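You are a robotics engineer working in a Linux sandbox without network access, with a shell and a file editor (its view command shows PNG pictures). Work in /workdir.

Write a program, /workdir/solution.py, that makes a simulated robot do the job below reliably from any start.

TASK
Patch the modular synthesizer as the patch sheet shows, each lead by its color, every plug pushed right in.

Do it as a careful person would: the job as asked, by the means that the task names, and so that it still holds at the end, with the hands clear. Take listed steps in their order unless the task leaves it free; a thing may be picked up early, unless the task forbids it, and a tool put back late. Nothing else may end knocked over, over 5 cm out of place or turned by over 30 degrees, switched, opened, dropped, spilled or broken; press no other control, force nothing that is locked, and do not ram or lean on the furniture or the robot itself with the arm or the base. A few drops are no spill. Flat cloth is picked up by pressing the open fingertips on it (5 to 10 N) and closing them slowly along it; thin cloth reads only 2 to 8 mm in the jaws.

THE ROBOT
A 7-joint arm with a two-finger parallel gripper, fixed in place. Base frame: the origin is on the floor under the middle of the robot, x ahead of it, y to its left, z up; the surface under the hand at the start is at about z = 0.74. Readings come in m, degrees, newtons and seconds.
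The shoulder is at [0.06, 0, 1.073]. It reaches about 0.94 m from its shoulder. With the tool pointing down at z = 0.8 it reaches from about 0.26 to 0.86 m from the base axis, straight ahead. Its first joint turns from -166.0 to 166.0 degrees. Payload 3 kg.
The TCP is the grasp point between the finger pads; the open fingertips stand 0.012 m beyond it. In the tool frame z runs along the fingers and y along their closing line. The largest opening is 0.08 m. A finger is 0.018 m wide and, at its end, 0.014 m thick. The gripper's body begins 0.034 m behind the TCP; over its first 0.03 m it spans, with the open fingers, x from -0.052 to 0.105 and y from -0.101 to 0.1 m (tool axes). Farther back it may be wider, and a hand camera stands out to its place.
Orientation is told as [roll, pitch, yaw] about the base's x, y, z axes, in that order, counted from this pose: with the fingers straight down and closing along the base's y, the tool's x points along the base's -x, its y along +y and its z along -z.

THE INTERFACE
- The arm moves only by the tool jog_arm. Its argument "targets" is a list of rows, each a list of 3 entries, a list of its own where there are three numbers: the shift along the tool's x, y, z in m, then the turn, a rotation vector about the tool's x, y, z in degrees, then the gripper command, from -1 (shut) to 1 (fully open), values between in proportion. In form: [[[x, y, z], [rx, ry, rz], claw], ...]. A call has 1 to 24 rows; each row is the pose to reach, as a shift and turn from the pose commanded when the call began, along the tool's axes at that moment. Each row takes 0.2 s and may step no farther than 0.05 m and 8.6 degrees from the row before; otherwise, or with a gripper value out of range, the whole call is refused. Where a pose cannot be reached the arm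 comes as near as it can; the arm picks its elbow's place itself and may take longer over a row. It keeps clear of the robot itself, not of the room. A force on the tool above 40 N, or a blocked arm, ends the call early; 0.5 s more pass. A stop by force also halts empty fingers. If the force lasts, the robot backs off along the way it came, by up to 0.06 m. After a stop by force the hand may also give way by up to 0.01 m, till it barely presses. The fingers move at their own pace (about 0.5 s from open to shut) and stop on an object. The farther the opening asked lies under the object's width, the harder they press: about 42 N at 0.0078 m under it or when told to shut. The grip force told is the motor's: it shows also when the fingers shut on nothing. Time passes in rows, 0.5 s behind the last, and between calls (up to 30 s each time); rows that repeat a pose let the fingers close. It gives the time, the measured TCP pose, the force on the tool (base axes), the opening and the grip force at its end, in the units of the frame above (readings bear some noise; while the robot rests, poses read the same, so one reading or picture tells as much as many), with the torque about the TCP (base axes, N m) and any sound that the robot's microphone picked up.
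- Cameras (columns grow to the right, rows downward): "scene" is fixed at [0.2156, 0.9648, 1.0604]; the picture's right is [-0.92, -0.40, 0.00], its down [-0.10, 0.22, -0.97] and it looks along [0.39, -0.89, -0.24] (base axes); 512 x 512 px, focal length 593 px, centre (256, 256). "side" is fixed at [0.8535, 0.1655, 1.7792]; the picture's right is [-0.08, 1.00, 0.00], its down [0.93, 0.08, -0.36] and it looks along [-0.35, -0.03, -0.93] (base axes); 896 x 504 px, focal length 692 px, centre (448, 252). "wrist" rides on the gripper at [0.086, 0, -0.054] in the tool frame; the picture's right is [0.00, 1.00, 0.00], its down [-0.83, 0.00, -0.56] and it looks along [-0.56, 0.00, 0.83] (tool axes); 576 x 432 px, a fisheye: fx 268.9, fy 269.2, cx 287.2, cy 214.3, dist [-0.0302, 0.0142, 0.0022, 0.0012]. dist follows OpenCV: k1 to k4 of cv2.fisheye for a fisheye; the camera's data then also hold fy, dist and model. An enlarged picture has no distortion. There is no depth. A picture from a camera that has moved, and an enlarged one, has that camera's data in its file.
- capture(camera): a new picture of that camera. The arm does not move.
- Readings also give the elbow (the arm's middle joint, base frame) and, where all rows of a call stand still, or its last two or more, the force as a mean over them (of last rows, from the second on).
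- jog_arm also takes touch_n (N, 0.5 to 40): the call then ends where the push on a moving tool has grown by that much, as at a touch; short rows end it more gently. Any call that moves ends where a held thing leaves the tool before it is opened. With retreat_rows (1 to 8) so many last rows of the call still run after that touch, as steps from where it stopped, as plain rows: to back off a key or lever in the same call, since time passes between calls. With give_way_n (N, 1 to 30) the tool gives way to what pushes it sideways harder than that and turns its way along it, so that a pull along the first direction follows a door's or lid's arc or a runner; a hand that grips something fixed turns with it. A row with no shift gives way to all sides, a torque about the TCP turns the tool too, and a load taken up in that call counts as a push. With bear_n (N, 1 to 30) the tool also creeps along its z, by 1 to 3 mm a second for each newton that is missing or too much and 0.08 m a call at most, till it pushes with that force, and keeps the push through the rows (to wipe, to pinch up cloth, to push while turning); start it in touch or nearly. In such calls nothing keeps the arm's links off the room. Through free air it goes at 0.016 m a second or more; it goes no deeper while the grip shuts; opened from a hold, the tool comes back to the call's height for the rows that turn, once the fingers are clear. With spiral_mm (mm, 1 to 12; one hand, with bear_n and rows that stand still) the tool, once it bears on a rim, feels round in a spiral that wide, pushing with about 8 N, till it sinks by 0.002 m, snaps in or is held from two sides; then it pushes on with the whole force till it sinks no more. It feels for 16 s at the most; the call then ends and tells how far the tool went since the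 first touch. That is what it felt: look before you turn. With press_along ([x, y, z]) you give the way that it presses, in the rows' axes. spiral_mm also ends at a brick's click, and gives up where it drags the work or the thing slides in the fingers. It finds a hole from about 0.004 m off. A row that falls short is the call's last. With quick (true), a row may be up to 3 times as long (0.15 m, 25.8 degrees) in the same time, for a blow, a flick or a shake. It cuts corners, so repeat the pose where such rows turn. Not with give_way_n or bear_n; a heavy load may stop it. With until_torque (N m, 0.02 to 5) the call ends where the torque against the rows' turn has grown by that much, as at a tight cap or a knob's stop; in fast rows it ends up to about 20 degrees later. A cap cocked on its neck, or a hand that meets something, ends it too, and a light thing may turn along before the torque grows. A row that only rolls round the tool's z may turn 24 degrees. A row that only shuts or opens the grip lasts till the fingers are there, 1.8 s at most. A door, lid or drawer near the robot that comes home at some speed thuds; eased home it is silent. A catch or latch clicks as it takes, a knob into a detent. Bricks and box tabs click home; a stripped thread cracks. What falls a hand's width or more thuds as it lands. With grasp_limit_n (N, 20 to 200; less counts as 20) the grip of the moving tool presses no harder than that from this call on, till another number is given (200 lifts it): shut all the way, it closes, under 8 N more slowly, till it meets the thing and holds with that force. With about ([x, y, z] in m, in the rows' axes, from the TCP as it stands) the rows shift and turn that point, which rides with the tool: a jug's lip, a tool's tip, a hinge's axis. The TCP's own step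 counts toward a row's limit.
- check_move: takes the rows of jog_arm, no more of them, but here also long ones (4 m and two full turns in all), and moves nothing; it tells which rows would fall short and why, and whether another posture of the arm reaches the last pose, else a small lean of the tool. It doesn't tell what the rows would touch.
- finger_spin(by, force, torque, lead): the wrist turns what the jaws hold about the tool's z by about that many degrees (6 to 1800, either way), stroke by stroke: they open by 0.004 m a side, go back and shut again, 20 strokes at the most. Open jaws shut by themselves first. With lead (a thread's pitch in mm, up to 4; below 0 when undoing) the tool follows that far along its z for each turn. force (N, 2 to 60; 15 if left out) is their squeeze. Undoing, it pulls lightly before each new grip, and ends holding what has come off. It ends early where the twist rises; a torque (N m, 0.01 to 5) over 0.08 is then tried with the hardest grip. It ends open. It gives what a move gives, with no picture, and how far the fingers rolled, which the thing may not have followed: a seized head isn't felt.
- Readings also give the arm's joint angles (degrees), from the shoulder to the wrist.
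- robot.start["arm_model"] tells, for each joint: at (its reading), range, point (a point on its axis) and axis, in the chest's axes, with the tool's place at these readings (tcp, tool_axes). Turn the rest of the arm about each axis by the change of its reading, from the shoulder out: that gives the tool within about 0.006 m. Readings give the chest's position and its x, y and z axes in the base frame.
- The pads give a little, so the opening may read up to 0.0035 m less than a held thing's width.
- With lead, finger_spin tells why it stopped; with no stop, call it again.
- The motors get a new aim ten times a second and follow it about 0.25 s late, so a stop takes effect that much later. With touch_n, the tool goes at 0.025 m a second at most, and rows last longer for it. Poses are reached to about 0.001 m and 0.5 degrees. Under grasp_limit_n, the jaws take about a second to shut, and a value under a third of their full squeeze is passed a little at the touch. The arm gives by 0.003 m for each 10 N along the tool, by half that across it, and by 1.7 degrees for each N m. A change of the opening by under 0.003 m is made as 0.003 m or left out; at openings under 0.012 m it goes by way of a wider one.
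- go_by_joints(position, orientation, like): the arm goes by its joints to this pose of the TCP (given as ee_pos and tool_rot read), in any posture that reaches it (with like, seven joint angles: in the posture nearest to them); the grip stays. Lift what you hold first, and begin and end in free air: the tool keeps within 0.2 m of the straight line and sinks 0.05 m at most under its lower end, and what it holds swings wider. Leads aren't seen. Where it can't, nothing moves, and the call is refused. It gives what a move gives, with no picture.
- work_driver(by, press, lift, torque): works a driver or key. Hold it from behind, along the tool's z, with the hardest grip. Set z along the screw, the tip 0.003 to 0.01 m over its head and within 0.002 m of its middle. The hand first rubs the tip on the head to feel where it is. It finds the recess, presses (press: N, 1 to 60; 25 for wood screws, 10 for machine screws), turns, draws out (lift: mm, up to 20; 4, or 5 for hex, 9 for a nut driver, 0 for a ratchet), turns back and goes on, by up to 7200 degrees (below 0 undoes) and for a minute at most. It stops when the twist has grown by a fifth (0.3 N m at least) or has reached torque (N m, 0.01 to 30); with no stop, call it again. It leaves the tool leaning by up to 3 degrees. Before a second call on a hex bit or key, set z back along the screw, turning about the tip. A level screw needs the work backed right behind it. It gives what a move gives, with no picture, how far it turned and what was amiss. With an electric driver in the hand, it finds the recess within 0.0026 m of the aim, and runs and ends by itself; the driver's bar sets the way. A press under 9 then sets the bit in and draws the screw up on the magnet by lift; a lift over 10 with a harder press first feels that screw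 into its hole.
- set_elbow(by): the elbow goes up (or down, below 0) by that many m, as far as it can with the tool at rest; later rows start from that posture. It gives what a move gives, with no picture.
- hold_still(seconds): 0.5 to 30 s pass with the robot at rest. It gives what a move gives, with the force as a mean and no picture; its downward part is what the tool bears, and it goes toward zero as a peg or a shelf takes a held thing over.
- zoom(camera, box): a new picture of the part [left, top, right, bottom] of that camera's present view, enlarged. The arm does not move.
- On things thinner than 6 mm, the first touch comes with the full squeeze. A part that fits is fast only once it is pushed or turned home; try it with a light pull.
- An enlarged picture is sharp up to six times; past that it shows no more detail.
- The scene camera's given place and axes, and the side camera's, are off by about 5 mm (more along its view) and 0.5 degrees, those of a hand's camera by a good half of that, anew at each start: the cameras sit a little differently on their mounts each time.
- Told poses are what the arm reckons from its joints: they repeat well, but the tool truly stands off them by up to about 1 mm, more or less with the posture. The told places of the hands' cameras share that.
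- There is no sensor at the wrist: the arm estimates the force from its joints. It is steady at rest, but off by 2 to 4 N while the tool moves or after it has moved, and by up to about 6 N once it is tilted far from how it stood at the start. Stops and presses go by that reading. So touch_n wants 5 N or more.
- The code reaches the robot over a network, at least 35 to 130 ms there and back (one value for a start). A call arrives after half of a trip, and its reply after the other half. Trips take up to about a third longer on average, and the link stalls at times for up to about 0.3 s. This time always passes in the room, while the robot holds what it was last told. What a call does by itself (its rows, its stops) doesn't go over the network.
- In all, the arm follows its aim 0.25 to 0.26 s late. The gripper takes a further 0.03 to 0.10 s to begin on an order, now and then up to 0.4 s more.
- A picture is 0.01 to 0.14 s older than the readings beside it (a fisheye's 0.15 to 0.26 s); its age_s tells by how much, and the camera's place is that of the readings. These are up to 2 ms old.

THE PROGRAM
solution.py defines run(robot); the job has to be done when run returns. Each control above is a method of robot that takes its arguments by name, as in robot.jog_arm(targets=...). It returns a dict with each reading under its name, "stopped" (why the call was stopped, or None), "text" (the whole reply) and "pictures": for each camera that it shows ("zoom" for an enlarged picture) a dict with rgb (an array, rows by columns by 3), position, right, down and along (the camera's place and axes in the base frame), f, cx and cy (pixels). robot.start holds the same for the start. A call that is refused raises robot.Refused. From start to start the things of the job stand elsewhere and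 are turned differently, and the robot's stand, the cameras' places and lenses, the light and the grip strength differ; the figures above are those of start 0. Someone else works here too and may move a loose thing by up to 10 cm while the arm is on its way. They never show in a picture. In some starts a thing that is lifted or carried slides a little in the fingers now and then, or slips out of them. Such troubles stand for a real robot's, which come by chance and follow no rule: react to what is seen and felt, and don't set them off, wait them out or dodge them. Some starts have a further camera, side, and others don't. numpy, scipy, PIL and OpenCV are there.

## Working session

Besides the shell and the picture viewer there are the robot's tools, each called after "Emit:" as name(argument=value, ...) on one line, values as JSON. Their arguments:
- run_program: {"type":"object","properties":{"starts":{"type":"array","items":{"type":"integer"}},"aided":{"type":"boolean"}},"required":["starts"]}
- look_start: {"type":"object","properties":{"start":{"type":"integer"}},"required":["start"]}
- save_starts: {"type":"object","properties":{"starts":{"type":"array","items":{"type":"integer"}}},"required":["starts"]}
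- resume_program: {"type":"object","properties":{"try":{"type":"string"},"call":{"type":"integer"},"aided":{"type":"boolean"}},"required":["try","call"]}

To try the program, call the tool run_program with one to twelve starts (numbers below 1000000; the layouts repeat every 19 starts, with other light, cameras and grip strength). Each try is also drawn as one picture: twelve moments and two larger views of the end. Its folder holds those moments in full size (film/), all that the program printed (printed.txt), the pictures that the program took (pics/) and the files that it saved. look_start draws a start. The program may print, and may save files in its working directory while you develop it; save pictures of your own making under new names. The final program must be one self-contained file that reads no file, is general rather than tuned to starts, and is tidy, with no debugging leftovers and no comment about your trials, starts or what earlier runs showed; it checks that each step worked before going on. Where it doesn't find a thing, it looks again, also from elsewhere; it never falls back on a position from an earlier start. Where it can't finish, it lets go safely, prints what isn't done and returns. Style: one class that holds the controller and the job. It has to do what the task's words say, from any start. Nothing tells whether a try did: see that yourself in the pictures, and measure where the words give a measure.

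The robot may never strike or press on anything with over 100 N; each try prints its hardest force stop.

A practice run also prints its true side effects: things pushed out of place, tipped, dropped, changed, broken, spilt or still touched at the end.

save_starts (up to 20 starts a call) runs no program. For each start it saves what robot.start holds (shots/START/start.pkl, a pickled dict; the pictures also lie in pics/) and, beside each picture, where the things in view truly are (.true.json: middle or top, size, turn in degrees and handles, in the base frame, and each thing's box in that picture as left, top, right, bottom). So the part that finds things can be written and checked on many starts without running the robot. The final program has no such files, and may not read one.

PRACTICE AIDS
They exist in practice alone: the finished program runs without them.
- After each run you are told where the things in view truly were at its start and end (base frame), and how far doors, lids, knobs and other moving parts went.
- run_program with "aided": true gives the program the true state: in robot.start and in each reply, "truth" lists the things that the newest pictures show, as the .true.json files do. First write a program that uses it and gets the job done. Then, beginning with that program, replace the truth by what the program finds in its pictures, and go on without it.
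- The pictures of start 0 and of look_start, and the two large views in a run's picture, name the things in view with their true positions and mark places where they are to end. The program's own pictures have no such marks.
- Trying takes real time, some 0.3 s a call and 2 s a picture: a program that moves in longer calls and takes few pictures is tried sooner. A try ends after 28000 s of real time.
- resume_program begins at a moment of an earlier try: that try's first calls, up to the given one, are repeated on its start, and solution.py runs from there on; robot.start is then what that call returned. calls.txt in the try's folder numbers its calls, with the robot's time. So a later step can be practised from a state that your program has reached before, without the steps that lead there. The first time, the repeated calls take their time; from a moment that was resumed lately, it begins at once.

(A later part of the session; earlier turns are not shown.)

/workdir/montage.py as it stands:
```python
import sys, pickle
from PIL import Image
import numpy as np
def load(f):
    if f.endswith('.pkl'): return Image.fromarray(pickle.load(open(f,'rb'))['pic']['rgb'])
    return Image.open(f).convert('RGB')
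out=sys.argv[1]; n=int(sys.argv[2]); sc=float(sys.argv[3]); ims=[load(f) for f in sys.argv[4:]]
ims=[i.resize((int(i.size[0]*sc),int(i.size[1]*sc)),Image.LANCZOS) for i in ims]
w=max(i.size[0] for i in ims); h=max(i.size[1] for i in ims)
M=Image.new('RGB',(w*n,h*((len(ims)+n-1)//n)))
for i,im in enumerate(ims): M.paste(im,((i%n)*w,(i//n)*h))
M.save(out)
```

Emit:
run_program(starts=[95,96,97,98,99,101,102,103,104,105,107,108])

```text
start 95: the program ran to its end; ended at 1128 s after 792 calls; force stops 0; side effects: none; picture: runs/051_start95/film.png
truly, at the start (base frame, m): yellow patch lead middle [0.513, 0.004, 0.743]; yellow patch plug middle [0.415, -0.041, 0.746], turned -56.0 degrees; yellow patch plug middle [0.436, -0.072, 0.746], turned -56.0 degrees; green patch lead middle [0.605, 0.535, 0.743]; green patch plug middle [0.498, 0.52, 0.746], turned -72.0 degrees; green patch plug middle [0.51, 0.484, 0.746], turned -72.0 degrees; red patch lead middle [0.657, -0.258, 0.743]; red patch plug middle [0.563, -0.204, 0.746], turned -109.0 degrees; red patch plug middle [0.55, -0.24, 0.746], turned -109.0 degrees; blue patch lead middle [0.521, 0.394, 0.743]; blue patch plug middle [0.415, 0.375, 0.746], turned -70.0 degrees; blue patch plug middle [0.428, 0.34, 0.746], turned -70.0 degrees; purple patch lead middle [0.529, -0.263, 0.743]; purple patch plug middle [0.421, -0.254, 0.746], turned -60.0 degrees; purple patch plug middle [0.439, -0.287, 0.746], turned -60.0 degrees
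truly, at the end (base frame, m): yellow patch lead middle [0.61, 0.335, 0.85]; yellow patch plug middle [0.577, 0.255, 0.798], turned -43.0 degrees; yellow patch plug middle [0.573, 0.331, 0.798], turned -79.0 degrees; green patch lead middle [0.595, 0.229, 0.853]; green patch plug middle [0.535, 0.29, 0.798], turned 165.0 degrees; green patch plug middle [0.542, 0.177, 0.798], turned -86.0 degrees; red patch lead middle [0.643, 0.169, 0.84]; red patch plug middle [0.58, 0.217, 0.798], turned -86.0 degrees; red patch plug middle [0.587, 0.103, 0.798], turned -10.0 degrees; blue patch lead middle [0.647, 0.051, 0.822]; blue patch plug middle [0.59, 0.065, 0.798], turned -62.0 degrees; blue patch plug middle [0.592, 0.028, 0.798], turned 4.0 degrees; purple patch lead middle [0.59, 0.063, 0.856]; purple patch plug middle [0.545, 0.139, 0.798], turned -85.0 degrees; purple patch plug middle [0.552, 0.025, 0.798], turned -74.0 degrees; modular synthesizer middle [0.584, 0.16, 0.77], turned -86.0 degrees
All leads are patched.

start 96: the program ran to its end; ended at 1131 s after 795 calls; force stops 0; side effects: none; picture: runs/051_start96/film.png
truly, at the start (base frame, m): yellow patch lead middle [0.507, -0.213, 0.743]; yellow patch plug middle [0.401, -0.185, 0.746], turned -89.0 degrees; yellow patch plug middle [0.402, -0.223, 0.746], turned -89.0 degrees; green patch lead middle [0.632, 0.409, 0.743]; green patch plug middle [0.527, 0.386, 0.746], turned -68.0 degrees; green patch plug middle [0.541, 0.351, 0.746], turned -68.0 degrees; red patch lead middle [0.559, -0.339, 0.743]; red patch plug middle [0.458, -0.302, 0.746], turned -100.0 degrees; red patch plug middle [0.451, -0.339, 0.746], turned -100.0 degrees; blue patch lead middle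 [0.556, 0.323, 0.743]; blue patch plug middle [0.448, 0.321, 0.746], turned -79.0 degrees; blue patch plug middle [0.455, 0.283, 0.746], turned -79.0 degrees; purple patch lead middle [0.602, -0.411, 0.743]; purple patch plug middle [0.495, -0.421, 0.746], turned -74.0 degrees; purple patch plug middle [0.505, -0.458, 0.746], turned -74.0 degrees; modular synthesizer middle [0.543, 0.014, 0.77], turned -97.0 degrees
truly, at the end (base frame, m): yellow patch lead middle [0.611, 0.12, 0.824]; yellow patch plug middle [0.565, 0.183, 0.798], turned 137.0 degrees; yellow patch plug middle [0.556, 0.108, 0.798], turned -109.0 degrees; green patch lead middle [0.571, 0.08, 0.851]; green patch plug middle [0.521, 0.151, 0.798], turned 177.0 degrees; green patch plug middle [0.506, 0.038, 0.798], turned -96.0 degrees; red patch lead middle [0.602, 0.002, 0.831]; red patch plug middle [0.551, 0.07, 0.798], turned -166.0 degrees; red patch plug middle [0.536, -0.043, 0.798], turned -97.0 degrees; blue patch lead middle [0.588, -0.114, 0.831]; blue patch plug middle [0.531, -0.081, 0.798], turned -74.0 degrees; blue patch plug middle [0.526, -0.118, 0.798], turned -33.0 degrees; purple patch lead middle [0.552, -0.071, 0.853]; purple patch plug middle [0.501, 0.0, 0.798], turned -145.0 degrees; purple patch plug middle [0.487, -0.113, 0.798], turned -97.0 degrees; modular synthesizer middle [0.543, 0.014, 0.77], turned -97.0 degrees
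purple lead: the fingers did not get it
All leads are patched.

start 97: the program ran to its end; ended at 1107 s after 821 calls; force stops 0; side effects: none; picture: runs/051_start97/film.png
truly, at the start (base frame, m): yellow patch lead middle [0.593, 0.234, 0.743]; yellow patch plug middle [0.485, 0.24, 0.746], turned -57.0 degrees; yellow patch plug middle [0.506, 0.209, 0.746], turned -57.0 degrees; green patch lead middle [0.205, 0.673, 0.743]; green patch plug middle [0.099, 0.65, 0.746], turned -68.0 degrees; green patch plug middle [0.114, 0.615, 0.746], turned -68.0 degrees; red patch lead middle [0.757, 0.255, 0.743]; red patch plug middle [0.669, 0.193, 0.746], turned -45.0 degrees; red patch plug middle [0.696, 0.166, 0.746], turned -43.0 degrees; blue patch lead middle [0.411, 0.692, 0.743]; blue patch plug middle [0.309, 0.657, 0.746], turned -61.0 degrees; blue patch plug middle [0.327, 0.624, 0.746], turned -61.0 degrees; purple patch lead middle [0.856, 0.232, 0.743]; purple patch plug middle [0.799, 0.143, 0.746], turned -24.0 degrees; purple patch plug middle [0.828, 0.125, 0.746], turned -20.0 degrees
truly, at the end (base frame, m): yellow patch lead middle [0.42, 0.499, 0.814]; yellow patch plug middle [0.385, 0.579, 0.798], turned -81.0 degrees; yellow patch plug middle [0.432, 0.52, 0.798], turned -52.0 degrees; green patch lead middle [0.451, 0.517, 0.87]; green patch plug middle [0.377, 0.524, 0.798], turned -52.0 degrees; green patch plug middle [0.449, 0.435, 0.798], turned 5.0 degrees; red patch lead middle [0.542, 0.47, 0.831]; red patch plug middle [0.456, 0.49, 0.798], turned -164.0 degrees; red patch plug middle [0.527, 0.401, 0.798], turned -63.0 degrees; blue patch lead middle [0.597, 0.402, 0.819]; blue patch plug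 middle [0.551, 0.371, 0.798], turned -49.0 degrees; blue patch plug middle [0.575, 0.342, 0.798], turned 80.0 degrees; purple patch lead middle [0.55, 0.383, 0.846]; purple patch plug middle [0.543, 0.317, 0.798], turned -50.0 degrees; purple patch plug middle [0.472, 0.406, 0.798], turned 139.0 degrees; modular synthesizer middle [0.492, 0.446, 0.77], turned -51.0 degrees
All leads are patched.

start 98: the program ran to its end; ended at 1117 s after 820 calls; force stops 0; side effects: none; picture: runs/051_start98/film.png
truly, at the start (base frame, m): yellow patch lead middle [0.519, 0.175, 0.743]; yellow patch plug middle [0.444, 0.097, 0.746], turned -34.0 degrees; yellow patch plug middle [0.476, 0.075, 0.746], turned -34.0 degrees; green patch lead middle [0.244, 0.665, 0.744]; green patch plug middle [0.135, 0.659, 0.746], turned -78.0 degrees; green patch plug middle [0.145, 0.622, 0.746], turned -75.0 degrees; red patch lead middle [0.698, 0.203, 0.743]; red patch plug middle [0.63, 0.118, 0.746], turned -29.0 degrees; red patch plug middle [0.664, 0.1, 0.746], turned -29.0 degrees; blue patch lead middle [0.222, 0.607, 0.743]; blue patch plug middle [0.152, 0.525, 0.746], turned -32.0 degrees; blue patch plug middle [0.184, 0.504, 0.746], turned -31.0 degrees; purple patch lead middle [0.657, 0.057, 0.743]; purple patch plug middle [0.568, -0.009, 0.746], turned -30.0 degrees; purple patch plug middle [0.601, -0.028, 0.746], turned -30.0 degrees; modular synthesizer middle [0.411, 0.385, 0.77], turned -35.0 degrees
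truly, at the end (base frame, m): yellow patch lead middle [0.333, 0.509, 0.829]; yellow patch plug middle [0.333, 0.439, 0.798], turned -23.0 degrees; yellow patch plug middle [0.271, 0.483, 0.798], turned -33.0 degrees; green patch lead middle [0.361, 0.442, 0.852]; green patch plug middle [0.278, 0.429, 0.798], turned -114.0 degrees; green patch plug middle [0.371, 0.362, 0.798], turned -24.0 degrees; red patch lead middle [0.442, 0.436, 0.839]; red patch plug middle [0.363, 0.417, 0.798], turned -35.0 degrees; red patch plug middle [0.456, 0.35, 0.798], turned 28.0 degrees; blue patch lead middle [0.533, 0.372, 0.836]; blue patch plug middle [0.487, 0.328, 0.798], turned -32.0 degrees; blue patch plug middle [0.518, 0.306, 0.798], turned 53.0 degrees; purple patch lead middle [0.483, 0.341, 0.85]; purple patch plug middle [0.402, 0.34, 0.798], turned -33.0 degrees; purple patch plug middle [0.494, 0.273, 0.798], turned -34.0 degrees; modular synthesizer middle [0.41, 0.384, 0.77], turned -36.0 degrees
All leads are patched.

start 99: the program ran to its end; ended at 1321 s after 938 calls; force stops 0; side effects: none; picture: runs/051_start99/film.png
truly, at the start (base frame, m): yellow patch lead middle [0.595, -0.097, 0.743]; yellow patch plug middle [0.492, -0.063, 0.746], turned -98.0 degrees; yellow patch plug middle [0.487, -0.1, 0.746], turned -98.0 degrees; green patch lead middle [0.472, 0.575, 0.743]; green patch plug middle [0.367, 0.598, 0.746], turned -92.0 degrees; green patch plug middle [0.365, 0.561, 0.746], turned -92.0 degrees; red patch lead middle [0.432, -0.15, 0.743]; red patch plug middle [0.338, -0.096, 0.746], turned -110.0 degrees; red patch plug middle [0.325, -0.131, 0.746], turned -110.0 degrees; blue patch lead middle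 [0.445, 0.346, 0.743]; blue patch plug middle [0.347, 0.391, 0.746], turned -105.0 degrees; blue patch plug middle [0.337, 0.354, 0.746], turned -105.0 degrees; purple patch lead middle [0.5, -0.246, 0.743]; purple patch plug middle [0.394, -0.263, 0.746], turned -71.0 degrees; purple patch plug middle [0.406, -0.299, 0.746], turned -71.0 degrees; modular synthesizer middle [0.542, 0.184, 0.77], turned -107.0 degrees
truly, at the end (base frame, m): yellow patch lead middle [0.64, 0.294, 0.847]; yellow patch plug middle [0.593, 0.348, 0.798], turned -158.0 degrees; yellow patch plug middle [0.57, 0.276, 0.798], turned -91.0 degrees; green patch lead middle [0.58, 0.25, 0.863]; green patch plug middle [0.543, 0.324, 0.798], turned -134.0 degrees; green patch plug middle [0.509, 0.215, 0.798], turned -106.0 degrees; red patch lead middle [0.601, 0.174, 0.837]; red patch plug middle [0.559, 0.239, 0.798], turned -105.0 degrees; red patch plug middle [0.525, 0.13, 0.798], turned -28.0 degrees; blue patch lead middle [0.57, 0.058, 0.842]; blue patch plug middle [0.514, 0.094, 0.798], turned -149.0 degrees; blue patch plug middle [0.502, 0.058, 0.798], turned -110.0 degrees; purple patch lead middle [0.532, 0.115, 0.837]; purple patch plug middle [0.498, 0.179, 0.798], turned -154.0 degrees; purple patch plug middle [0.464, 0.07, 0.798], turned -131.0 degrees; modular synthesizer middle [0.542, 0.185, 0.77], turned -107.0 degrees
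yellow lead: the plug did not find its jack
All leads are patched.

start 101: the program ran to its end; ended at 1007 s after 723 calls; force stops 0; side effects: none; picture: runs/051_start101/film.png
truly, at the start (base frame, m): yellow patch lead middle [0.561, 0.149, 0.743]; yellow patch plug middle [0.455, 0.122, 0.746], turned -67.0 degrees; yellow patch plug middle [0.473, 0.089, 0.746], turned -67.0 degrees; green patch lead middle [0.124, 0.726, 0.743]; green patch plug middle [0.051, 0.647, 0.746], turned -32.0 degrees; green patch plug middle [0.083, 0.626, 0.746], turned -32.0 degrees; red patch lead middle [0.659, 0.178, 0.744]; red patch plug middle [0.583, 0.101, 0.746], turned -33.0 degrees; red patch plug middle [0.617, 0.077, 0.746], turned -33.0 degrees; blue patch lead middle [0.192, 0.516, 0.743]; blue patch plug middle [0.117, 0.437, 0.746], turned -33.0 degrees; blue patch plug middle [0.149, 0.417, 0.746], turned -33.0 degrees; purple patch lead middle [0.701, 0.075, 0.743]; purple patch plug middle [0.649, -0.02, 0.746], turned -19.0 degrees; purple patch plug middle [0.685, -0.032, 0.746], turned -19.0 degrees; modular synthesizer middle [0.407, 0.411, 0.77], turned -39.0 degrees
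truly, at the end (base frame, m): yellow patch lead middle [0.343, 0.542, 0.839]; yellow patch plug middle [0.274, 0.518, 0.798], turned -99.0 degrees; yellow patch plug middle [0.333, 0.471, 0.798], turned -29.0 degrees; green patch lead middle [0.363, 0.468, 0.856]; green patch plug middle [0.278, 0.463, 0.798], turned -88.0 degrees; green patch plug middle [0.367, 0.392, 0.798], turned -13.0 degrees; red patch lead middle [0.447, 0.457, 0.838]; red patch plug middle [0.363, 0.447, 0.798], turned -84.0 degrees; red patch plug middle [0.451, 0.375, 0.798], turned -39.0 degrees; blue patch lead middle [0.517, 0.39, 0.821]; blue patch plug middle [0.481, 0.351, 0.798], turned -35.0 degrees; blue patch plug middle [0.51, 0.327, 0.798], turned 99.0 degrees; purple patch lead middle [0.485, 0.368, 0.857]; purple patch plug middle [0.397, 0.368, 0.798], turned -118.0 degrees; purple patch plug middle [0.485, 0.296, 0.798], turned -38.0 degrees; modular synthesizer middle [0.407, 0.411, 0.77], turned -39.0 degrees
All leads are patched.

start 102: the program ran to its end; ended at 945 s after 680 calls; force stops 0; side effects: none; picture: runs/051_start102/film.png
truly, at the start (base frame, m): yellow patch lead middle [0.671, -0.224, 0.743]; yellow patch plug middle [0.563, -0.22, 0.746], turned -82.0 degrees; yellow patch plug middle [0.568, -0.257, 0.746], turned -82.0 degrees; green patch lead middle [0.722, 0.382, 0.743]; green patch plug middle [0.616, 0.401, 0.746], turned -90.0 degrees; green patch plug middle [0.616, 0.363, 0.746], turned -90.0 degrees; red patch lead middle [0.67, -0.292, 0.743]; red patch plug middle [0.562, -0.296, 0.746], turned -78.0 degrees; red patch plug middle [0.57, -0.333, 0.746], turned -78.0 degrees; blue patch lead middle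 [0.668, 0.278, 0.743]; blue patch plug middle [0.568, 0.236, 0.746], turned -57.0 degrees; blue patch plug middle [0.588, 0.204, 0.746], turned -57.0 degrees; purple patch lead middle [0.785, -0.372, 0.743]; purple patch plug middle [0.68, -0.398, 0.746], turned -66.0 degrees; purple patch plug middle [0.696, -0.433, 0.746], turned -66.0 degrees
truly, at the end (base frame, m): yellow patch lead middle [0.84, 0.154, 0.835]; yellow patch plug middle [0.777, 0.187, 0.798], turned -87.0 degrees; yellow patch plug middle [0.778, 0.111, 0.798], turned -15.0 degrees; green patch lead middle [0.798, 0.092, 0.85]; green patch plug middle [0.738, 0.149, 0.798], turned -178.0 degrees; green patch plug middle [0.74, 0.035, 0.798], turned -64.0 degrees; red patch lead middle [0.84, 0.013, 0.842]; red patch plug middle [0.779, 0.073, 0.798], turned -159.0 degrees; red patch plug middle [0.781, -0.041, 0.798], turned -88.0 degrees; blue patch lead middle [0.841, -0.085, 0.828]; blue patch plug middle [0.781, -0.079, 0.798], turned -85.0 degrees; blue patch plug middle [0.782, -0.117, 0.798], turned 6.0 degrees; purple patch lead middle [0.784, -0.072, 0.849]; purple patch plug middle [0.742, -0.117, 0.798], turned -88.0 degrees; purple patch plug middle [0.74, -0.003, 0.798], turned 119.0 degrees; modular synthesizer middle [0.78, 0.016, 0.77], turned -89.0 degrees
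All leads are patched.

start 103: the program ran to its end; ended at 1100 s after 796 calls; force stops 0; side effects: none; picture: runs/051_start103/film.png
truly, at the start (base frame, m): yellow patch lead middle [0.455, 0.324, 0.743]; yellow patch plug middle [0.385, 0.241, 0.746], turned -30.0 degrees; yellow patch plug middle [0.418, 0.222, 0.746], turned -30.0 degrees; green patch lead middle [0.021, 0.753, 0.743]; green patch plug middle [-0.034, 0.66, 0.746], turned -21.0 degrees; green patch plug middle [0.002, 0.646, 0.746], turned -21.0 degrees; red patch lead middle [0.542, 0.143, 0.743]; red patch plug middle [0.445, 0.095, 0.746], turned -54.0 degrees; red patch plug middle [0.467, 0.064, 0.746], turned -54.0 degrees; blue patch lead middle [0.091, 0.626, 0.743]; blue patch plug middle [0.042, 0.529, 0.746], turned -17.0 degrees; blue patch plug middle [0.079, 0.518, 0.746], turned -17.0 degrees; purple patch lead middle [0.723, 0.143, 0.743]; purple patch plug middle [0.617, 0.123, 0.746], turned -69.0 degrees; purple patch plug middle [0.63, 0.088, 0.746], turned -69.0 degrees; modular synthesizer middle [0.376, 0.479, 0.77], turned -42.0 degrees
truly, at the end (base frame, m): yellow patch lead middle [0.303, 0.63, 0.851]; yellow patch plug middle [0.234, 0.607, 0.798], turned -37.0 degrees; yellow patch plug middle [0.292, 0.558, 0.798], turned 12.0 degrees; green patch lead middle [0.322, 0.555, 0.856]; green patch plug middle [0.238, 0.552, 0.798], turned -107.0 degrees; green patch plug middle [0.325, 0.479, 0.798], turned -15.0 degrees; red patch lead middle [0.399, 0.547, 0.837]; red patch plug middle [0.322, 0.534, 0.798], turned -39.0 degrees; red patch plug middle [0.409, 0.461, 0.798], turned 34.0 degrees; blue patch lead middle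 [0.482, 0.477, 0.826]; blue patch plug middle [0.439, 0.437, 0.798], turned -37.0 degrees; blue patch plug middle [0.468, 0.412, 0.798], turned 56.0 degrees; purple patch lead middle [0.432, 0.469, 0.849]; purple patch plug middle [0.354, 0.455, 0.798], turned -28.0 degrees; purple patch plug middle [0.442, 0.382, 0.798], turned 21.0 degrees; modular synthesizer middle [0.365, 0.498, 0.77], turned -40.0 degrees
All leads are patched.

start 104: the program ran to its end; ended at 1383 s after 1000 calls; force stops 0; side effects: none; picture: runs/051_start104/film.png
truly, at the start (base frame, m): yellow patch lead middle [0.597, 0.228, 0.743]; yellow patch plug middle [0.518, 0.154, 0.746], turned -37.0 degrees; yellow patch plug middle [0.548, 0.132, 0.746], turned -37.0 degrees; green patch lead middle [0.193, 0.668, 0.744]; green patch plug middle [0.086, 0.648, 0.746], turned -71.0 degrees; green patch plug middle [0.101, 0.614, 0.746], turned -69.0 degrees; red patch lead middle [0.766, 0.178, 0.744]; red patch plug middle [0.658, 0.178, 0.746], turned -80.0 degrees; red patch plug middle [0.664, 0.141, 0.746], turned -77.0 degrees; blue patch lead middle [0.251, 0.66, 0.744]; blue patch plug middle [0.18, 0.578, 0.746], turned -32.0 degrees; blue patch plug middle [0.207, 0.561, 0.746], turned -33.0 degrees; purple patch lead middle [0.73, 0.119, 0.743]; purple patch plug middle [0.644, 0.053, 0.746], turned -43.0 degrees; purple patch plug middle [0.673, 0.028, 0.746], turned -43.0 degrees; modular synthesizer middle [0.412, 0.414, 0.77], turned -61.0 degrees
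truly, at the end (base frame, m): yellow patch lead middle [0.404, 0.548, 0.835]; yellow patch plug middle [0.329, 0.564, 0.798], turned -161.0 degrees; yellow patch plug middle [0.366, 0.498, 0.798], turned -63.0 degrees; green patch lead middle [0.387, 0.481, 0.85]; green patch plug middle [0.312, 0.512, 0.798], turned 132.0 degrees; green patch plug middle [0.367, 0.412, 0.798], turned 166.0 degrees; red patch lead middle [0.465, 0.439, 0.835]; red patch plug middle [0.384, 0.464, 0.798], turned -150.0 degrees; red patch plug middle [0.439, 0.364, 0.798], turned -61.0 degrees; blue patch lead middle [0.51, 0.355, 0.828]; blue patch plug middle [0.457, 0.331, 0.798], turned -57.0 degrees; blue patch plug middle [0.475, 0.298, 0.798], turned 55.0 degrees; purple patch lead middle [0.466, 0.347, 0.856]; purple patch plug middle [0.385, 0.378, 0.798], turned -130.0 degrees; purple patch plug middle [0.44, 0.278, 0.798], turned -60.0 degrees; modular synthesizer middle [0.411, 0.414, 0.77], turned -61.0 degrees
All leads are patched.

start 105: the program ran to its end; ended at 1023 s after 734 calls; force stops 0; side effects: none; picture: runs/051_start105/film.png
truly, at the start (base frame, m): yellow patch lead middle [0.461, 0.369, 0.743]; yellow patch plug middle [0.358, 0.337, 0.746], turned -63.0 degrees; yellow patch plug middle [0.375, 0.303, 0.746], turned -63.0 degrees; green patch lead middle [0.048, 0.76, 0.743]; green patch plug middle [-0.062, 0.757, 0.746], turned -80.0 degrees; green patch plug middle [-0.05, 0.721, 0.746], turned -77.0 degrees; red patch lead middle [0.502, 0.288, 0.743]; red patch plug middle [0.397, 0.26, 0.746], turned -65.0 degrees; red patch plug middle [0.413, 0.226, 0.746], turned -65.0 degrees; blue patch lead middle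 [0.127, 0.714, 0.743]; blue patch plug middle [0.036, 0.655, 0.746], turned -51.0 degrees; blue patch plug middle [0.059, 0.632, 0.746], turned -47.0 degrees; purple patch lead middle [0.596, 0.204, 0.743]; purple patch plug middle [0.488, 0.204, 0.746], turned -80.0 degrees; purple patch plug middle [0.494, 0.167, 0.746], turned -80.0 degrees
truly, at the end (base frame, m): yellow patch lead middle [0.304, 0.713, 0.829]; yellow patch plug middle [0.23, 0.718, 0.798], turned -150.0 degrees; yellow patch plug middle [0.274, 0.657, 0.798], turned -57.0 degrees; green patch lead middle [0.292, 0.659, 0.851]; green patch plug middle [0.22, 0.664, 0.798], turned -54.0 degrees; green patch plug middle [0.287, 0.572, 0.799], turned 65.0 degrees; red patch lead middle [0.38, 0.601, 0.828]; red patch plug middle [0.297, 0.626, 0.798], turned -179.0 degrees; red patch plug middle [0.364, 0.534, 0.798], turned -54.0 degrees; blue patch lead middle [0.445, 0.529, 0.834]; blue patch plug middle [0.386, 0.503, 0.798], turned -48.0 degrees; blue patch plug middle [0.409, 0.473, 0.798], turned 13.0 degrees; purple patch lead middle [0.386, 0.534, 0.855]; purple patch plug middle [0.309, 0.541, 0.798], turned -54.0 degrees; purple patch plug middle [0.377, 0.449, 0.798], turned 39.0 degrees; modular synthesizer middle [0.33, 0.58, 0.77], turned -54.0 degrees
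All leads are patched.

start 107: the program ran to its end; ended at 1218 s after 878 calls; force stops 0; side effects: none; picture: runs/051_start107/film.png
truly, at the start (base frame, m): yellow patch lead middle [0.692, 0.234, 0.743]; yellow patch plug middle [0.59, 0.201, 0.746], turned -62.0 degrees; yellow patch plug middle [0.607, 0.167, 0.746], turned -62.0 degrees; green patch lead middle [0.159, 0.773, 0.743]; green patch plug middle [0.108, 0.678, 0.746], turned -18.0 degrees; green patch plug middle [0.144, 0.666, 0.746], turned -18.0 degrees; red patch lead middle [0.768, 0.196, 0.743]; red patch plug middle [0.669, 0.152, 0.746], turned -55.0 degrees; red patch plug middle [0.692, 0.121, 0.746], turned -56.0 degrees; blue patch lead middle [0.251, 0.508, 0.743]; blue patch plug middle [0.183, 0.424, 0.746], turned -29.0 degrees; blue patch plug middle [0.216, 0.405, 0.746], turned -29.0 degrees; purple patch lead middle [0.687, 0.102, 0.743]; purple patch plug middle [0.604, 0.033, 0.746], turned -40.0 degrees; purple patch plug middle [0.633, 0.009, 0.746], turned -40.0 degrees; modular synthesizer middle [0.418, 0.423, 0.77], turned -52.0 degrees
truly, at the end (base frame, m): yellow patch lead middle [0.402, 0.566, 0.836]; yellow patch plug middle [0.328, 0.561, 0.798], turned -114.0 degrees; yellow patch plug middle [0.373, 0.499, 0.798], turned -55.0 degrees; green patch lead middle [0.404, 0.486, 0.853]; green patch plug middle [0.318, 0.506, 0.798], turned -146.0 degrees; green patch plug middle [0.385, 0.414, 0.798], turned -53.0 degrees; red patch lead middle [0.48, 0.453, 0.841]; red patch plug middle [0.395, 0.468, 0.798], turned -142.0 degrees; red patch plug middle [0.462, 0.376, 0.798], turned -54.0 degrees; blue patch lead middle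 [0.531, 0.382, 0.849]; blue patch plug middle [0.484, 0.345, 0.798], turned -93.0 degrees; blue patch plug middle [0.507, 0.314, 0.798], turned -48.0 degrees; purple patch lead middle [0.479, 0.369, 0.848]; purple patch plug middle [0.407, 0.383, 0.798], turned -177.0 degrees; purple patch plug middle [0.474, 0.291, 0.798], turned -54.0 degrees; modular synthesizer middle [0.429, 0.422, 0.77], turned -54.0 degrees
All leads are patched.

start 108: the program ran to its end; ended at 1050 s after 755 calls; force stops 0; side effects: synth yellow lead a on the floor; synth yellow lead b on the floor; picture: runs/051_start108/film.png
truly, at the start (base frame, m): yellow patch lead middle [0.406, 0.302, 0.743]; yellow patch plug middle [0.345, 0.213, 0.746], turned -24.0 degrees; yellow patch plug middle [0.38, 0.198, 0.746], turned -24.0 degrees; green patch lead middle [0.057, 0.693, 0.743]; green patch plug middle [-0.031, 0.631, 0.746], turned -45.0 degrees; green patch plug middle [-0.005, 0.604, 0.746], turned -45.0 degrees; red patch lead middle [0.475, 0.189, 0.743]; red patch plug middle [0.408, 0.104, 0.746], turned -29.0 degrees; red patch plug middle [0.441, 0.086, 0.746], turned -29.0 degrees; blue patch lead middle [0.071, 0.548, 0.743]; blue patch plug middle [-0.01, 0.476, 0.746], turned -38.0 degrees; blue patch plug middle [0.02, 0.452, 0.746], turned -38.0 degrees; purple patch lead middle [0.677, 0.155, 0.743]; purple patch plug middle [0.571, 0.134, 0.746], turned -69.0 degrees; purple patch plug middle [0.584, 0.099, 0.746], turned -69.0 degrees; modular synthesizer middle [0.341, 0.43, 0.77], turned -39.0 degrees
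truly, at the end (base frame, m): yellow patch lead middle [0.276, 0.022, 0.031]; yellow patch plug middle [0.383, 0.056, 0.006], turned 100.0 degrees; yellow patch plug middle [0.336, 0.063, 0.007], turned -126.0 degrees; green patch lead middle [0.057, 0.693, 0.743]; green patch plug middle [-0.031, 0.631, 0.746], turned -45.0 degrees; green patch plug middle [-0.005, 0.604, 0.746], turned -45.0 degrees; red patch lead middle [0.379, 0.478, 0.832]; red patch plug middle [0.294, 0.472, 0.798], turned -137.0 degrees; red patch plug middle [0.382, 0.4, 0.798], turned -39.0 degrees; blue patch lead middle [0.453, 0.417, 0.826]; blue patch plug middle [0.412, 0.377, 0.798], turned -38.0 degrees; blue patch plug middle [0.442, 0.352, 0.798], turned 105.0 degrees; purple patch lead middle [0.677, 0.155, 0.743]; purple patch plug middle [0.571, 0.134, 0.746], turned -69.0 degrees; purple patch plug middle [0.584, 0.099, 0.746], turned -69.0 degrees; patch sheet middle [0.452, 0.655, 0.873], turned -46.0 degrees
yellow lead: no loose plug was found
yellow lead: no loose plug was found
yellow lead: no way was found to take its cable
yellow lead: no loose plug was found
yellow lead: no loose plug was found
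yellow lead: no way was found to take its cable
yellow lead: no loose plug was found
yellow lead: no loose plug was found
```

```bash
cd /workdir; grep -n -v '^   \[' runs/051_start108/log.txt | grep -v -e fit_either -e sight_ | cut -c1-220 | head -70
```

```text
4:fit_panel (14, [14], [0.343, 0.4311, 0.787, 0.8861], [0.0, 1.6, -3.6, -0.3, 0.2, 0.1, 0.0, -0.0, -0.0, -0.0, 0.0, -0.0, -0.0]) 
5:fit_panel (14, [14], [0.3431, 0.4311, 0.787, 0.8861], [0.0, 1.7, -3.6, -0.3, 0.2, 0.1, 0.0, -0.0, -0.0, -0.0, 0.0, -0.0, -0.0]) 
6:find_case [0.3431, 0.4311, 0.787, 0.8861] 
23:fit_panel (54, [7, 7, 7, 6, 6, 7, 7, 7], [0.3417, 0.429, 0.787, 0.8848], [-0.7, 0.4, -5.1, 1.7, 0.4, 1.6, 0.0, 0.2, 0.3, 0.7, 0.1, 0.4, 0.0]) 
24:fit_panel (54, [7, 7, 7, 6, 6, 7, 7, 7], [0.3417, 0.429, 0.787, 0.8848], [-0.7, 0.4, -5.1, 1.7, 0.4, 1.6, 0.0, 0.2, 0.3, 0.7, 0.1, 0.4, 0.0]) 
29:read_sheet 5 
55:find_plugs ('yellow', ['[-150, -175, -40] hd15 tl0 cr0.00 ', '[-160, -138, -40] hd15 tl0 cr0.00 ']) 
56:caught_at ([-0.076, -0.136, -0.041], [-0.158, -0.113], 0.194) 
57:plan_shift ('[-160, -138, -40] hd15 tl0', '->', '[-229, -183, -41] hd0 tl0', [-0.1, -0.05, 0.04], True) 
65:reach_down (True, 0.023) 
68:take ('yellow', [0, 21, -165], '[-160, -138, -41] hd15 tl0', '') 
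78:begin_lead ========== 
81:unfold True 
85:fit_panel (8, [10], [0.3313, 0.4207, 0.787, 0.8158], [-0.7, 0.4, -5.1, 1.7, 0.4, 1.6, 0.0, 0.2, 0.3, 0.7, 0.1, 0.4, 0.0]) 
86:fit_panel (14, [14], [0.3313, 0.4206, 0.787, 0.8154], [-0.7, 0.4, -5.1, 1.7, 0.4, 1.6, 0.0, 0.2, 0.3, 0.7, 0.1, 0.4, 0.0]) 
107:find_plugs ('yellow', ['[-127, -187, -40] hd21 tl-2 cr-0.20 ', '[-215, -207, -38] hd-6 tl7 cr0.00 ']) 
108:caught_at ([-0.076, -0.158, -0.041], [-0.171, -0.145], 0.153) 
120:move_case [-1.0, 0.0, 0.0271] 
121:begin_lead ========== 
125:fit_panel (7, [9], [0.3411, 0.431, 0.787, 0.8924], [-0.7, 0.4, -5.1, 1.7, 0.4, 1.6, 0.0, 0.2, 0.3, 0.7, 0.1, 0.4, 0.0]) 
126:fit_panel (14, [14], [0.3411, 0.4312, 0.787, 0.8934], [-0.7, 0.4, -5.1, 1.7, 0.4, 1.6, 0.0, 0.2, 0.3, 0.7, 0.1, 0.4, 0.0]) 
147:find_plugs ('yellow', ['[-156, -175, -40] hd17 tl1 cr-0.09 ', '[-241, -186, -38] hd0 tl5 cr0.00 ']) 
148:caught_at ([-0.076, -0.143, -0.041], [-0.158, -0.127], 0.16) 
149:plan_shift ('[-156, -175, -40] hd17 tl1', '->', '[-221, -128, -41] hd0 tl0', [-0.1, -0.02, 0.04], True) 
158:reach_down (True, 0.023) 
161:take ('yellow', [0, 19, 17], '[-156, -176, -41] hd16 tl0', '') 
171:begin_lead ========== 
175:fit_panel (7, [9], [0.3276, 0.4227, 0.787, 0.8098], [-0.7, 0.4, -5.1, 1.7, 0.4, 1.6, 0.0, 0.2, 0.3, 0.7, 0.1, 0.4, 0.0]) 
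176:fit_panel (14, [14], [0.3275, 0.4226, 0.787, 0.8087], [-0.7, 0.4, -5.1, 1.7, 0.4, 1.6, 0.0, 0.2, 0.3, 0.7, 0.1, 0.4, 0.0]) 
192:unfold True 
204:find_plugs ('yellow', ['[-203, -151, -40] hd22 tl1 cr0.21 ']) 
205:caught_at ([-0.076, -0.087, -0.041], [-0.102, -0.072], 0.122) 
216:move_case [-1.0, 0.0, 0.0296] 
217:begin_lead ========== 
221:fit_panel (7, [8], [0.3379, 0.4341, 0.787, 0.8915], [-0.7, 0.4, -5.1, 1.7, 0.4, 1.6, 0.0, 0.2, 0.3, 0.7, 0.1, 0.4, 0.0]) 
222:fit_panel (14, [14], [0.3378, 0.4342, 0.787, 0.8923], [-0.7, 0.4, -5.1, 1.7, 0.4, 1.6, 0.0, 0.2, 0.3, 0.7, 0.1, 0.4, 0.0]) 
256:find_plugs ('yellow', ['[-230, -133, -40] hd18 tl0 cr0.22 ', '[-273, -124, -37] hd9 tl10 cr0.12 ']) cpu3
257:caught_at ([-0.077, -0.068, -0.041], [-0.075, -0.064], 0.088) 
258:plan_shift ('[-230, -133, -40] hd18 tl0', '->', '[-234, -216, -41] hd0 tl0', [-0.06, -0.1, 0.06], True) 
261:unfold True 
268:reach_down (True, 0.023) 
272:take ('yellow', [0, -18, 18], '[-230, -133, -41] hd18 tl0', '') 
283:begin_lead ========== cpu5
312:find_plugs TROUBLE no loose plug was found
313:begin_lead TROUBLE no loose plug was found
343:find_plugs TROUBLE no loose plug was found
344:begin_lead TROUBLE no loose plug was found
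350:caught_at None 
351:cable_piece None 
352:stir TROUBLE no way was found to take its cable
382:find_plugs TROUBLE no loose plug was found
383:begin_lead TROUBLE no loose plug was found
413:find_plugs TROUBLE no loose plug was found
414:begin_lead TROUBLE no loose plug was found
420:caught_at None 
421:cable_piece None 
422:stir TROUBLE no way was found to take its cable
428:put_case_back  
448:find_plugs ('red', ['[-201, -298, -40] hd10 tl1 cr0.00 ', '[-208, -261, -40] hd10 tl1 cr0.00 ']) 
449:caught_at None 
450:plan_insertion ('[-201, -298, -40] hd10 tl1', 'FILTER IN', True) 
456:reach_down (True, 0.023) 
459:take ('red', [0, 44, 10], '[-201, -299, -41] hd10 tl0', '') 
479:feel_for (True, [0, -46, 0]) 
484:push True 
485:plug_in (np.True_, True) 
489:begin_lead ========== 
504:find_plugs ('red', ['[-134, 37, -31] hd-18 tl27 cr0.00 ']) 
505:plan_insertion ('[-134, 37, -31] hd-18 tl27', 'OSCILLATOR RAMP', True) 
513:reach_down (True, 0.023) 
```

```bash
cd /workdir; sed -n 256,292p runs/051_start108/log.txt | cut -c1-170; F=$(python3 wp.py 051_start108 36 87 127 177 223 284 288); echo $F; python3 montage.py view/m.png 3 0.9 $F
```

```text
find_plugs ('yellow', ['[-230, -133, -40] hd18 tl0 cr0.22 ', '[-273, -124, -37] hd9 tl10 cr0.12 ']) cpu3
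caught_at ([-0.077, -0.068, -0.041], [-0.075, -0.064], 0.088) 
plan_shift ('[-230, -133, -40] hd18 tl0', '->', '[-234, -216, -41] hd0 tl0', [-0.06, -0.1, 0.06], True) 
   [243] jog t334.7 p[0.2763, 0.148, 0.928] r[0.1, 17.2, 11.1] F[1.9, 0.6, 0.7] op0.0496 q[99, -82, -76, 162, -59, 93, 70] 
   [244] jog t336.1 p[0.3288, 0.1773, 0.9886] r[0.1, 17.2, 11.2] F[0.6, -2.3, 0.6] op0.0496 q[109, -79, -70, 149, -52, 96, 70] 
unfold True 
   [245] go_ t338.2 p[0.484, 0.0881, 1.1734] r[-25.4, -48.9, 8.2] F[-1.0, -0.4, 0.7] op0.0496 q[62, -48, -31, 152, -81, 65, 72] 
   [246] go_ t340.5 p[0.4991, 0.1261, 0.9942] r[-53.7, -23.8, 56.6] F[0.9, -3.3, 2.9] op0.0496 q[9, -16, 11, 155, -108, 30, 74] 
   [247] go_ t342.8 p[0.2964, 0.1708, 0.8213] r[-0.1, -17.5, 69.4] F[1.3, -2.1, 0.0] op0.0496 q[-44, 16, 54, 160, -131, -3, 69] 
   [249] zoom
   [250] jog t345.6 p[0.2966, 0.1703, 0.7799] r[0.0, -17.4, 69.4] F[1.9, -0.7, 0.2] op0.0227 q[-42, 29, 48, 158, -135, 7, 67] 
   [251] jog t348.5 p[0.2969, 0.1693, 0.7572] r[0.3, -17.8, 69.3] F[1.8, -1.2, 7.0] op0.0225 q[-41, 35, 45, 156, -139, 11, 68] 
reach_down (True, 0.023) 
   [252] zoom
   [253] jog t349.8 p[0.2969, 0.1692, 0.7574] r[0.0, -17.6, 69.1] F[2.0, -1.4, 5.9] op0.0225 q[-41, 35, 45, 156, -139, 11, 68] stopped in row 2: the force on the tool cha
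   [254] jog t351.2 p[0.2962, 0.1692, 0.7574] r[0.2, -17.6, 69.1] F[0.8, -1.2, 5.4] op0.0105 q[-41, 35, 45, 156, -139, 11, 68] 
take ('yellow', [0, -18, 18], '[-230, -133, -41] hd18 tl0', '') 
   [255] jog t352.0 p[0.2966, 0.1696, 0.7664] r[0.0, -17.6, 69.1] F[2.8, -0.6, -1.5] op0.0105 q[-41, 33, 46, 157, -138, 10, 68] 
   [256] jog t353.9 p[0.3076, 0.1439, 0.781] r[0.0, -17.6, 69.0] F[-0.2, 0.3, -2.1] op0.0105 q[-45, 28, 46, 157, -138, 4, 66] 
   [257] jog t355.7 p[0.3161, 0.1184, 0.7932] r[0.1, -17.7, 69.6] F[0.7, 1.1, -1.3] op0.0105 q[-47, 24, 43, 157, -139, -2, 63] 
   [258] jog t357.6 p[0.3267, 0.0911, 0.8061] r[-0.2, -17.2, 69.1] F[1.7, -0.1, -1.7] op0.0105 q[-48, 20, 40, 156, -140, -7, 61] 
   [259] jog t359.4 p[0.3367, 0.0652, 0.8184] r[-0.1, -17.5, 69.5] F[0.2, 0.2, -2.5] op0.0105 q[-48, 17, 36, 154, -141, -12, 59] 
   [260] jog t362.4 p[0.3592, 0.1159, 0.7957] r[-0.1, -17.3, 51.2] F[0.7, -1.6, 0.2] op0.0105 q[-47, 23, 44, 154, -131, 2, 73] 
   [261] jog t363.2 p[0.3595, 0.1156, 0.7732] r[-0.1, -17.4, 51.2] F[0.2, -0.1, 1.1] op0.0105 q[-48, 30, 44, 153, -134, 7, 73] 
   [262] jog t365.4 p[0.3579, 0.1156, 0.7575] r[0.3, -17.0, 51.1] F[0.4, -0.7, 0.7] op0.0105 q[-47, 34, 42, 152, -135, 9, 72] stopped in row 6: the force on the tool chan
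   [263] jog t366.6 p[0.3579, 0.1156, 0.7576] r[0.3, -17.0, 51.1] F[0.4, -0.5, 1.0] op0.0225 q[-47, 34, 42, 152, -135, 9, 72] 
   [264] jog t367.8 p[0.3575, 0.1155, 0.8229] r[0.4, -17.0, 51.1] F[2.8, -1.7, -1.4] op0.0225 q[-44, 15, 42, 156, -124, -5, 69] 
begin_lead ========== cpu5
   [265] jog t369.4 p[0.3576, 0.1156, 0.823] r[0.4, -17.0, 51.1] F[2.9, -2.0, -1.2] op0.0796 q[-44, 15, 42, 156, -124, -5, 69]  heard: thud, thud
   [266] go_ t371.9 p[0.4939, 0.2177, 0.9122] r[-24.1, -9.7, 45.5] F[0.1, -1.4, 1.8] op0.0796 q[-27, 4, 55, 145, -58, 28, 35] 
   [267] go_ t374.2 p[0.3049, 0.3942, 0.993] r[-0.2, 8.6, 51.2] F[3.0, -1.2, -0.7] op0.0796 q[0, -7, 57, 134, 8, 59, 1] 
   [269] capture
   [270] go_ t377.3 p[0.3264, 0.1206, 0.9809] r[0.0, 14.2, 51.1] F[1.3, -0.2, 1.1] op0.0796 q[0, -35, 28, 161, 10, 64, -34] 
   [272] capture
   [273] go_ t380.3 p[0.2315, 0.3027, 0.9659] r[-0.1, 11.2, 51.4] F[2.1, -1.0, 0.8] op0.0796 q[15, -27, 46, 154, 23, 60, -10] 
   [275] capture
   [276] go_ t383.6 p[0.5485, 0.1673, 0.9704] r[0.2, 17.2, 51.0] F[0.9, 0.5, -0.1] op0.0796 q[-3, 11, 26, 119, -14, 67, -21] 
runs/051_start108/pics/046_wrist.png runs/051_start108/pics/105_wrist.png runs/051_start108/pics/150_wrist.png runs/051_start108/pics/201_wrist.png runs/051_start108/pics/251_wrist.png runs/051_start108/pics/308_wrist.png runs/051_start108/pics/312_wrist.png
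```

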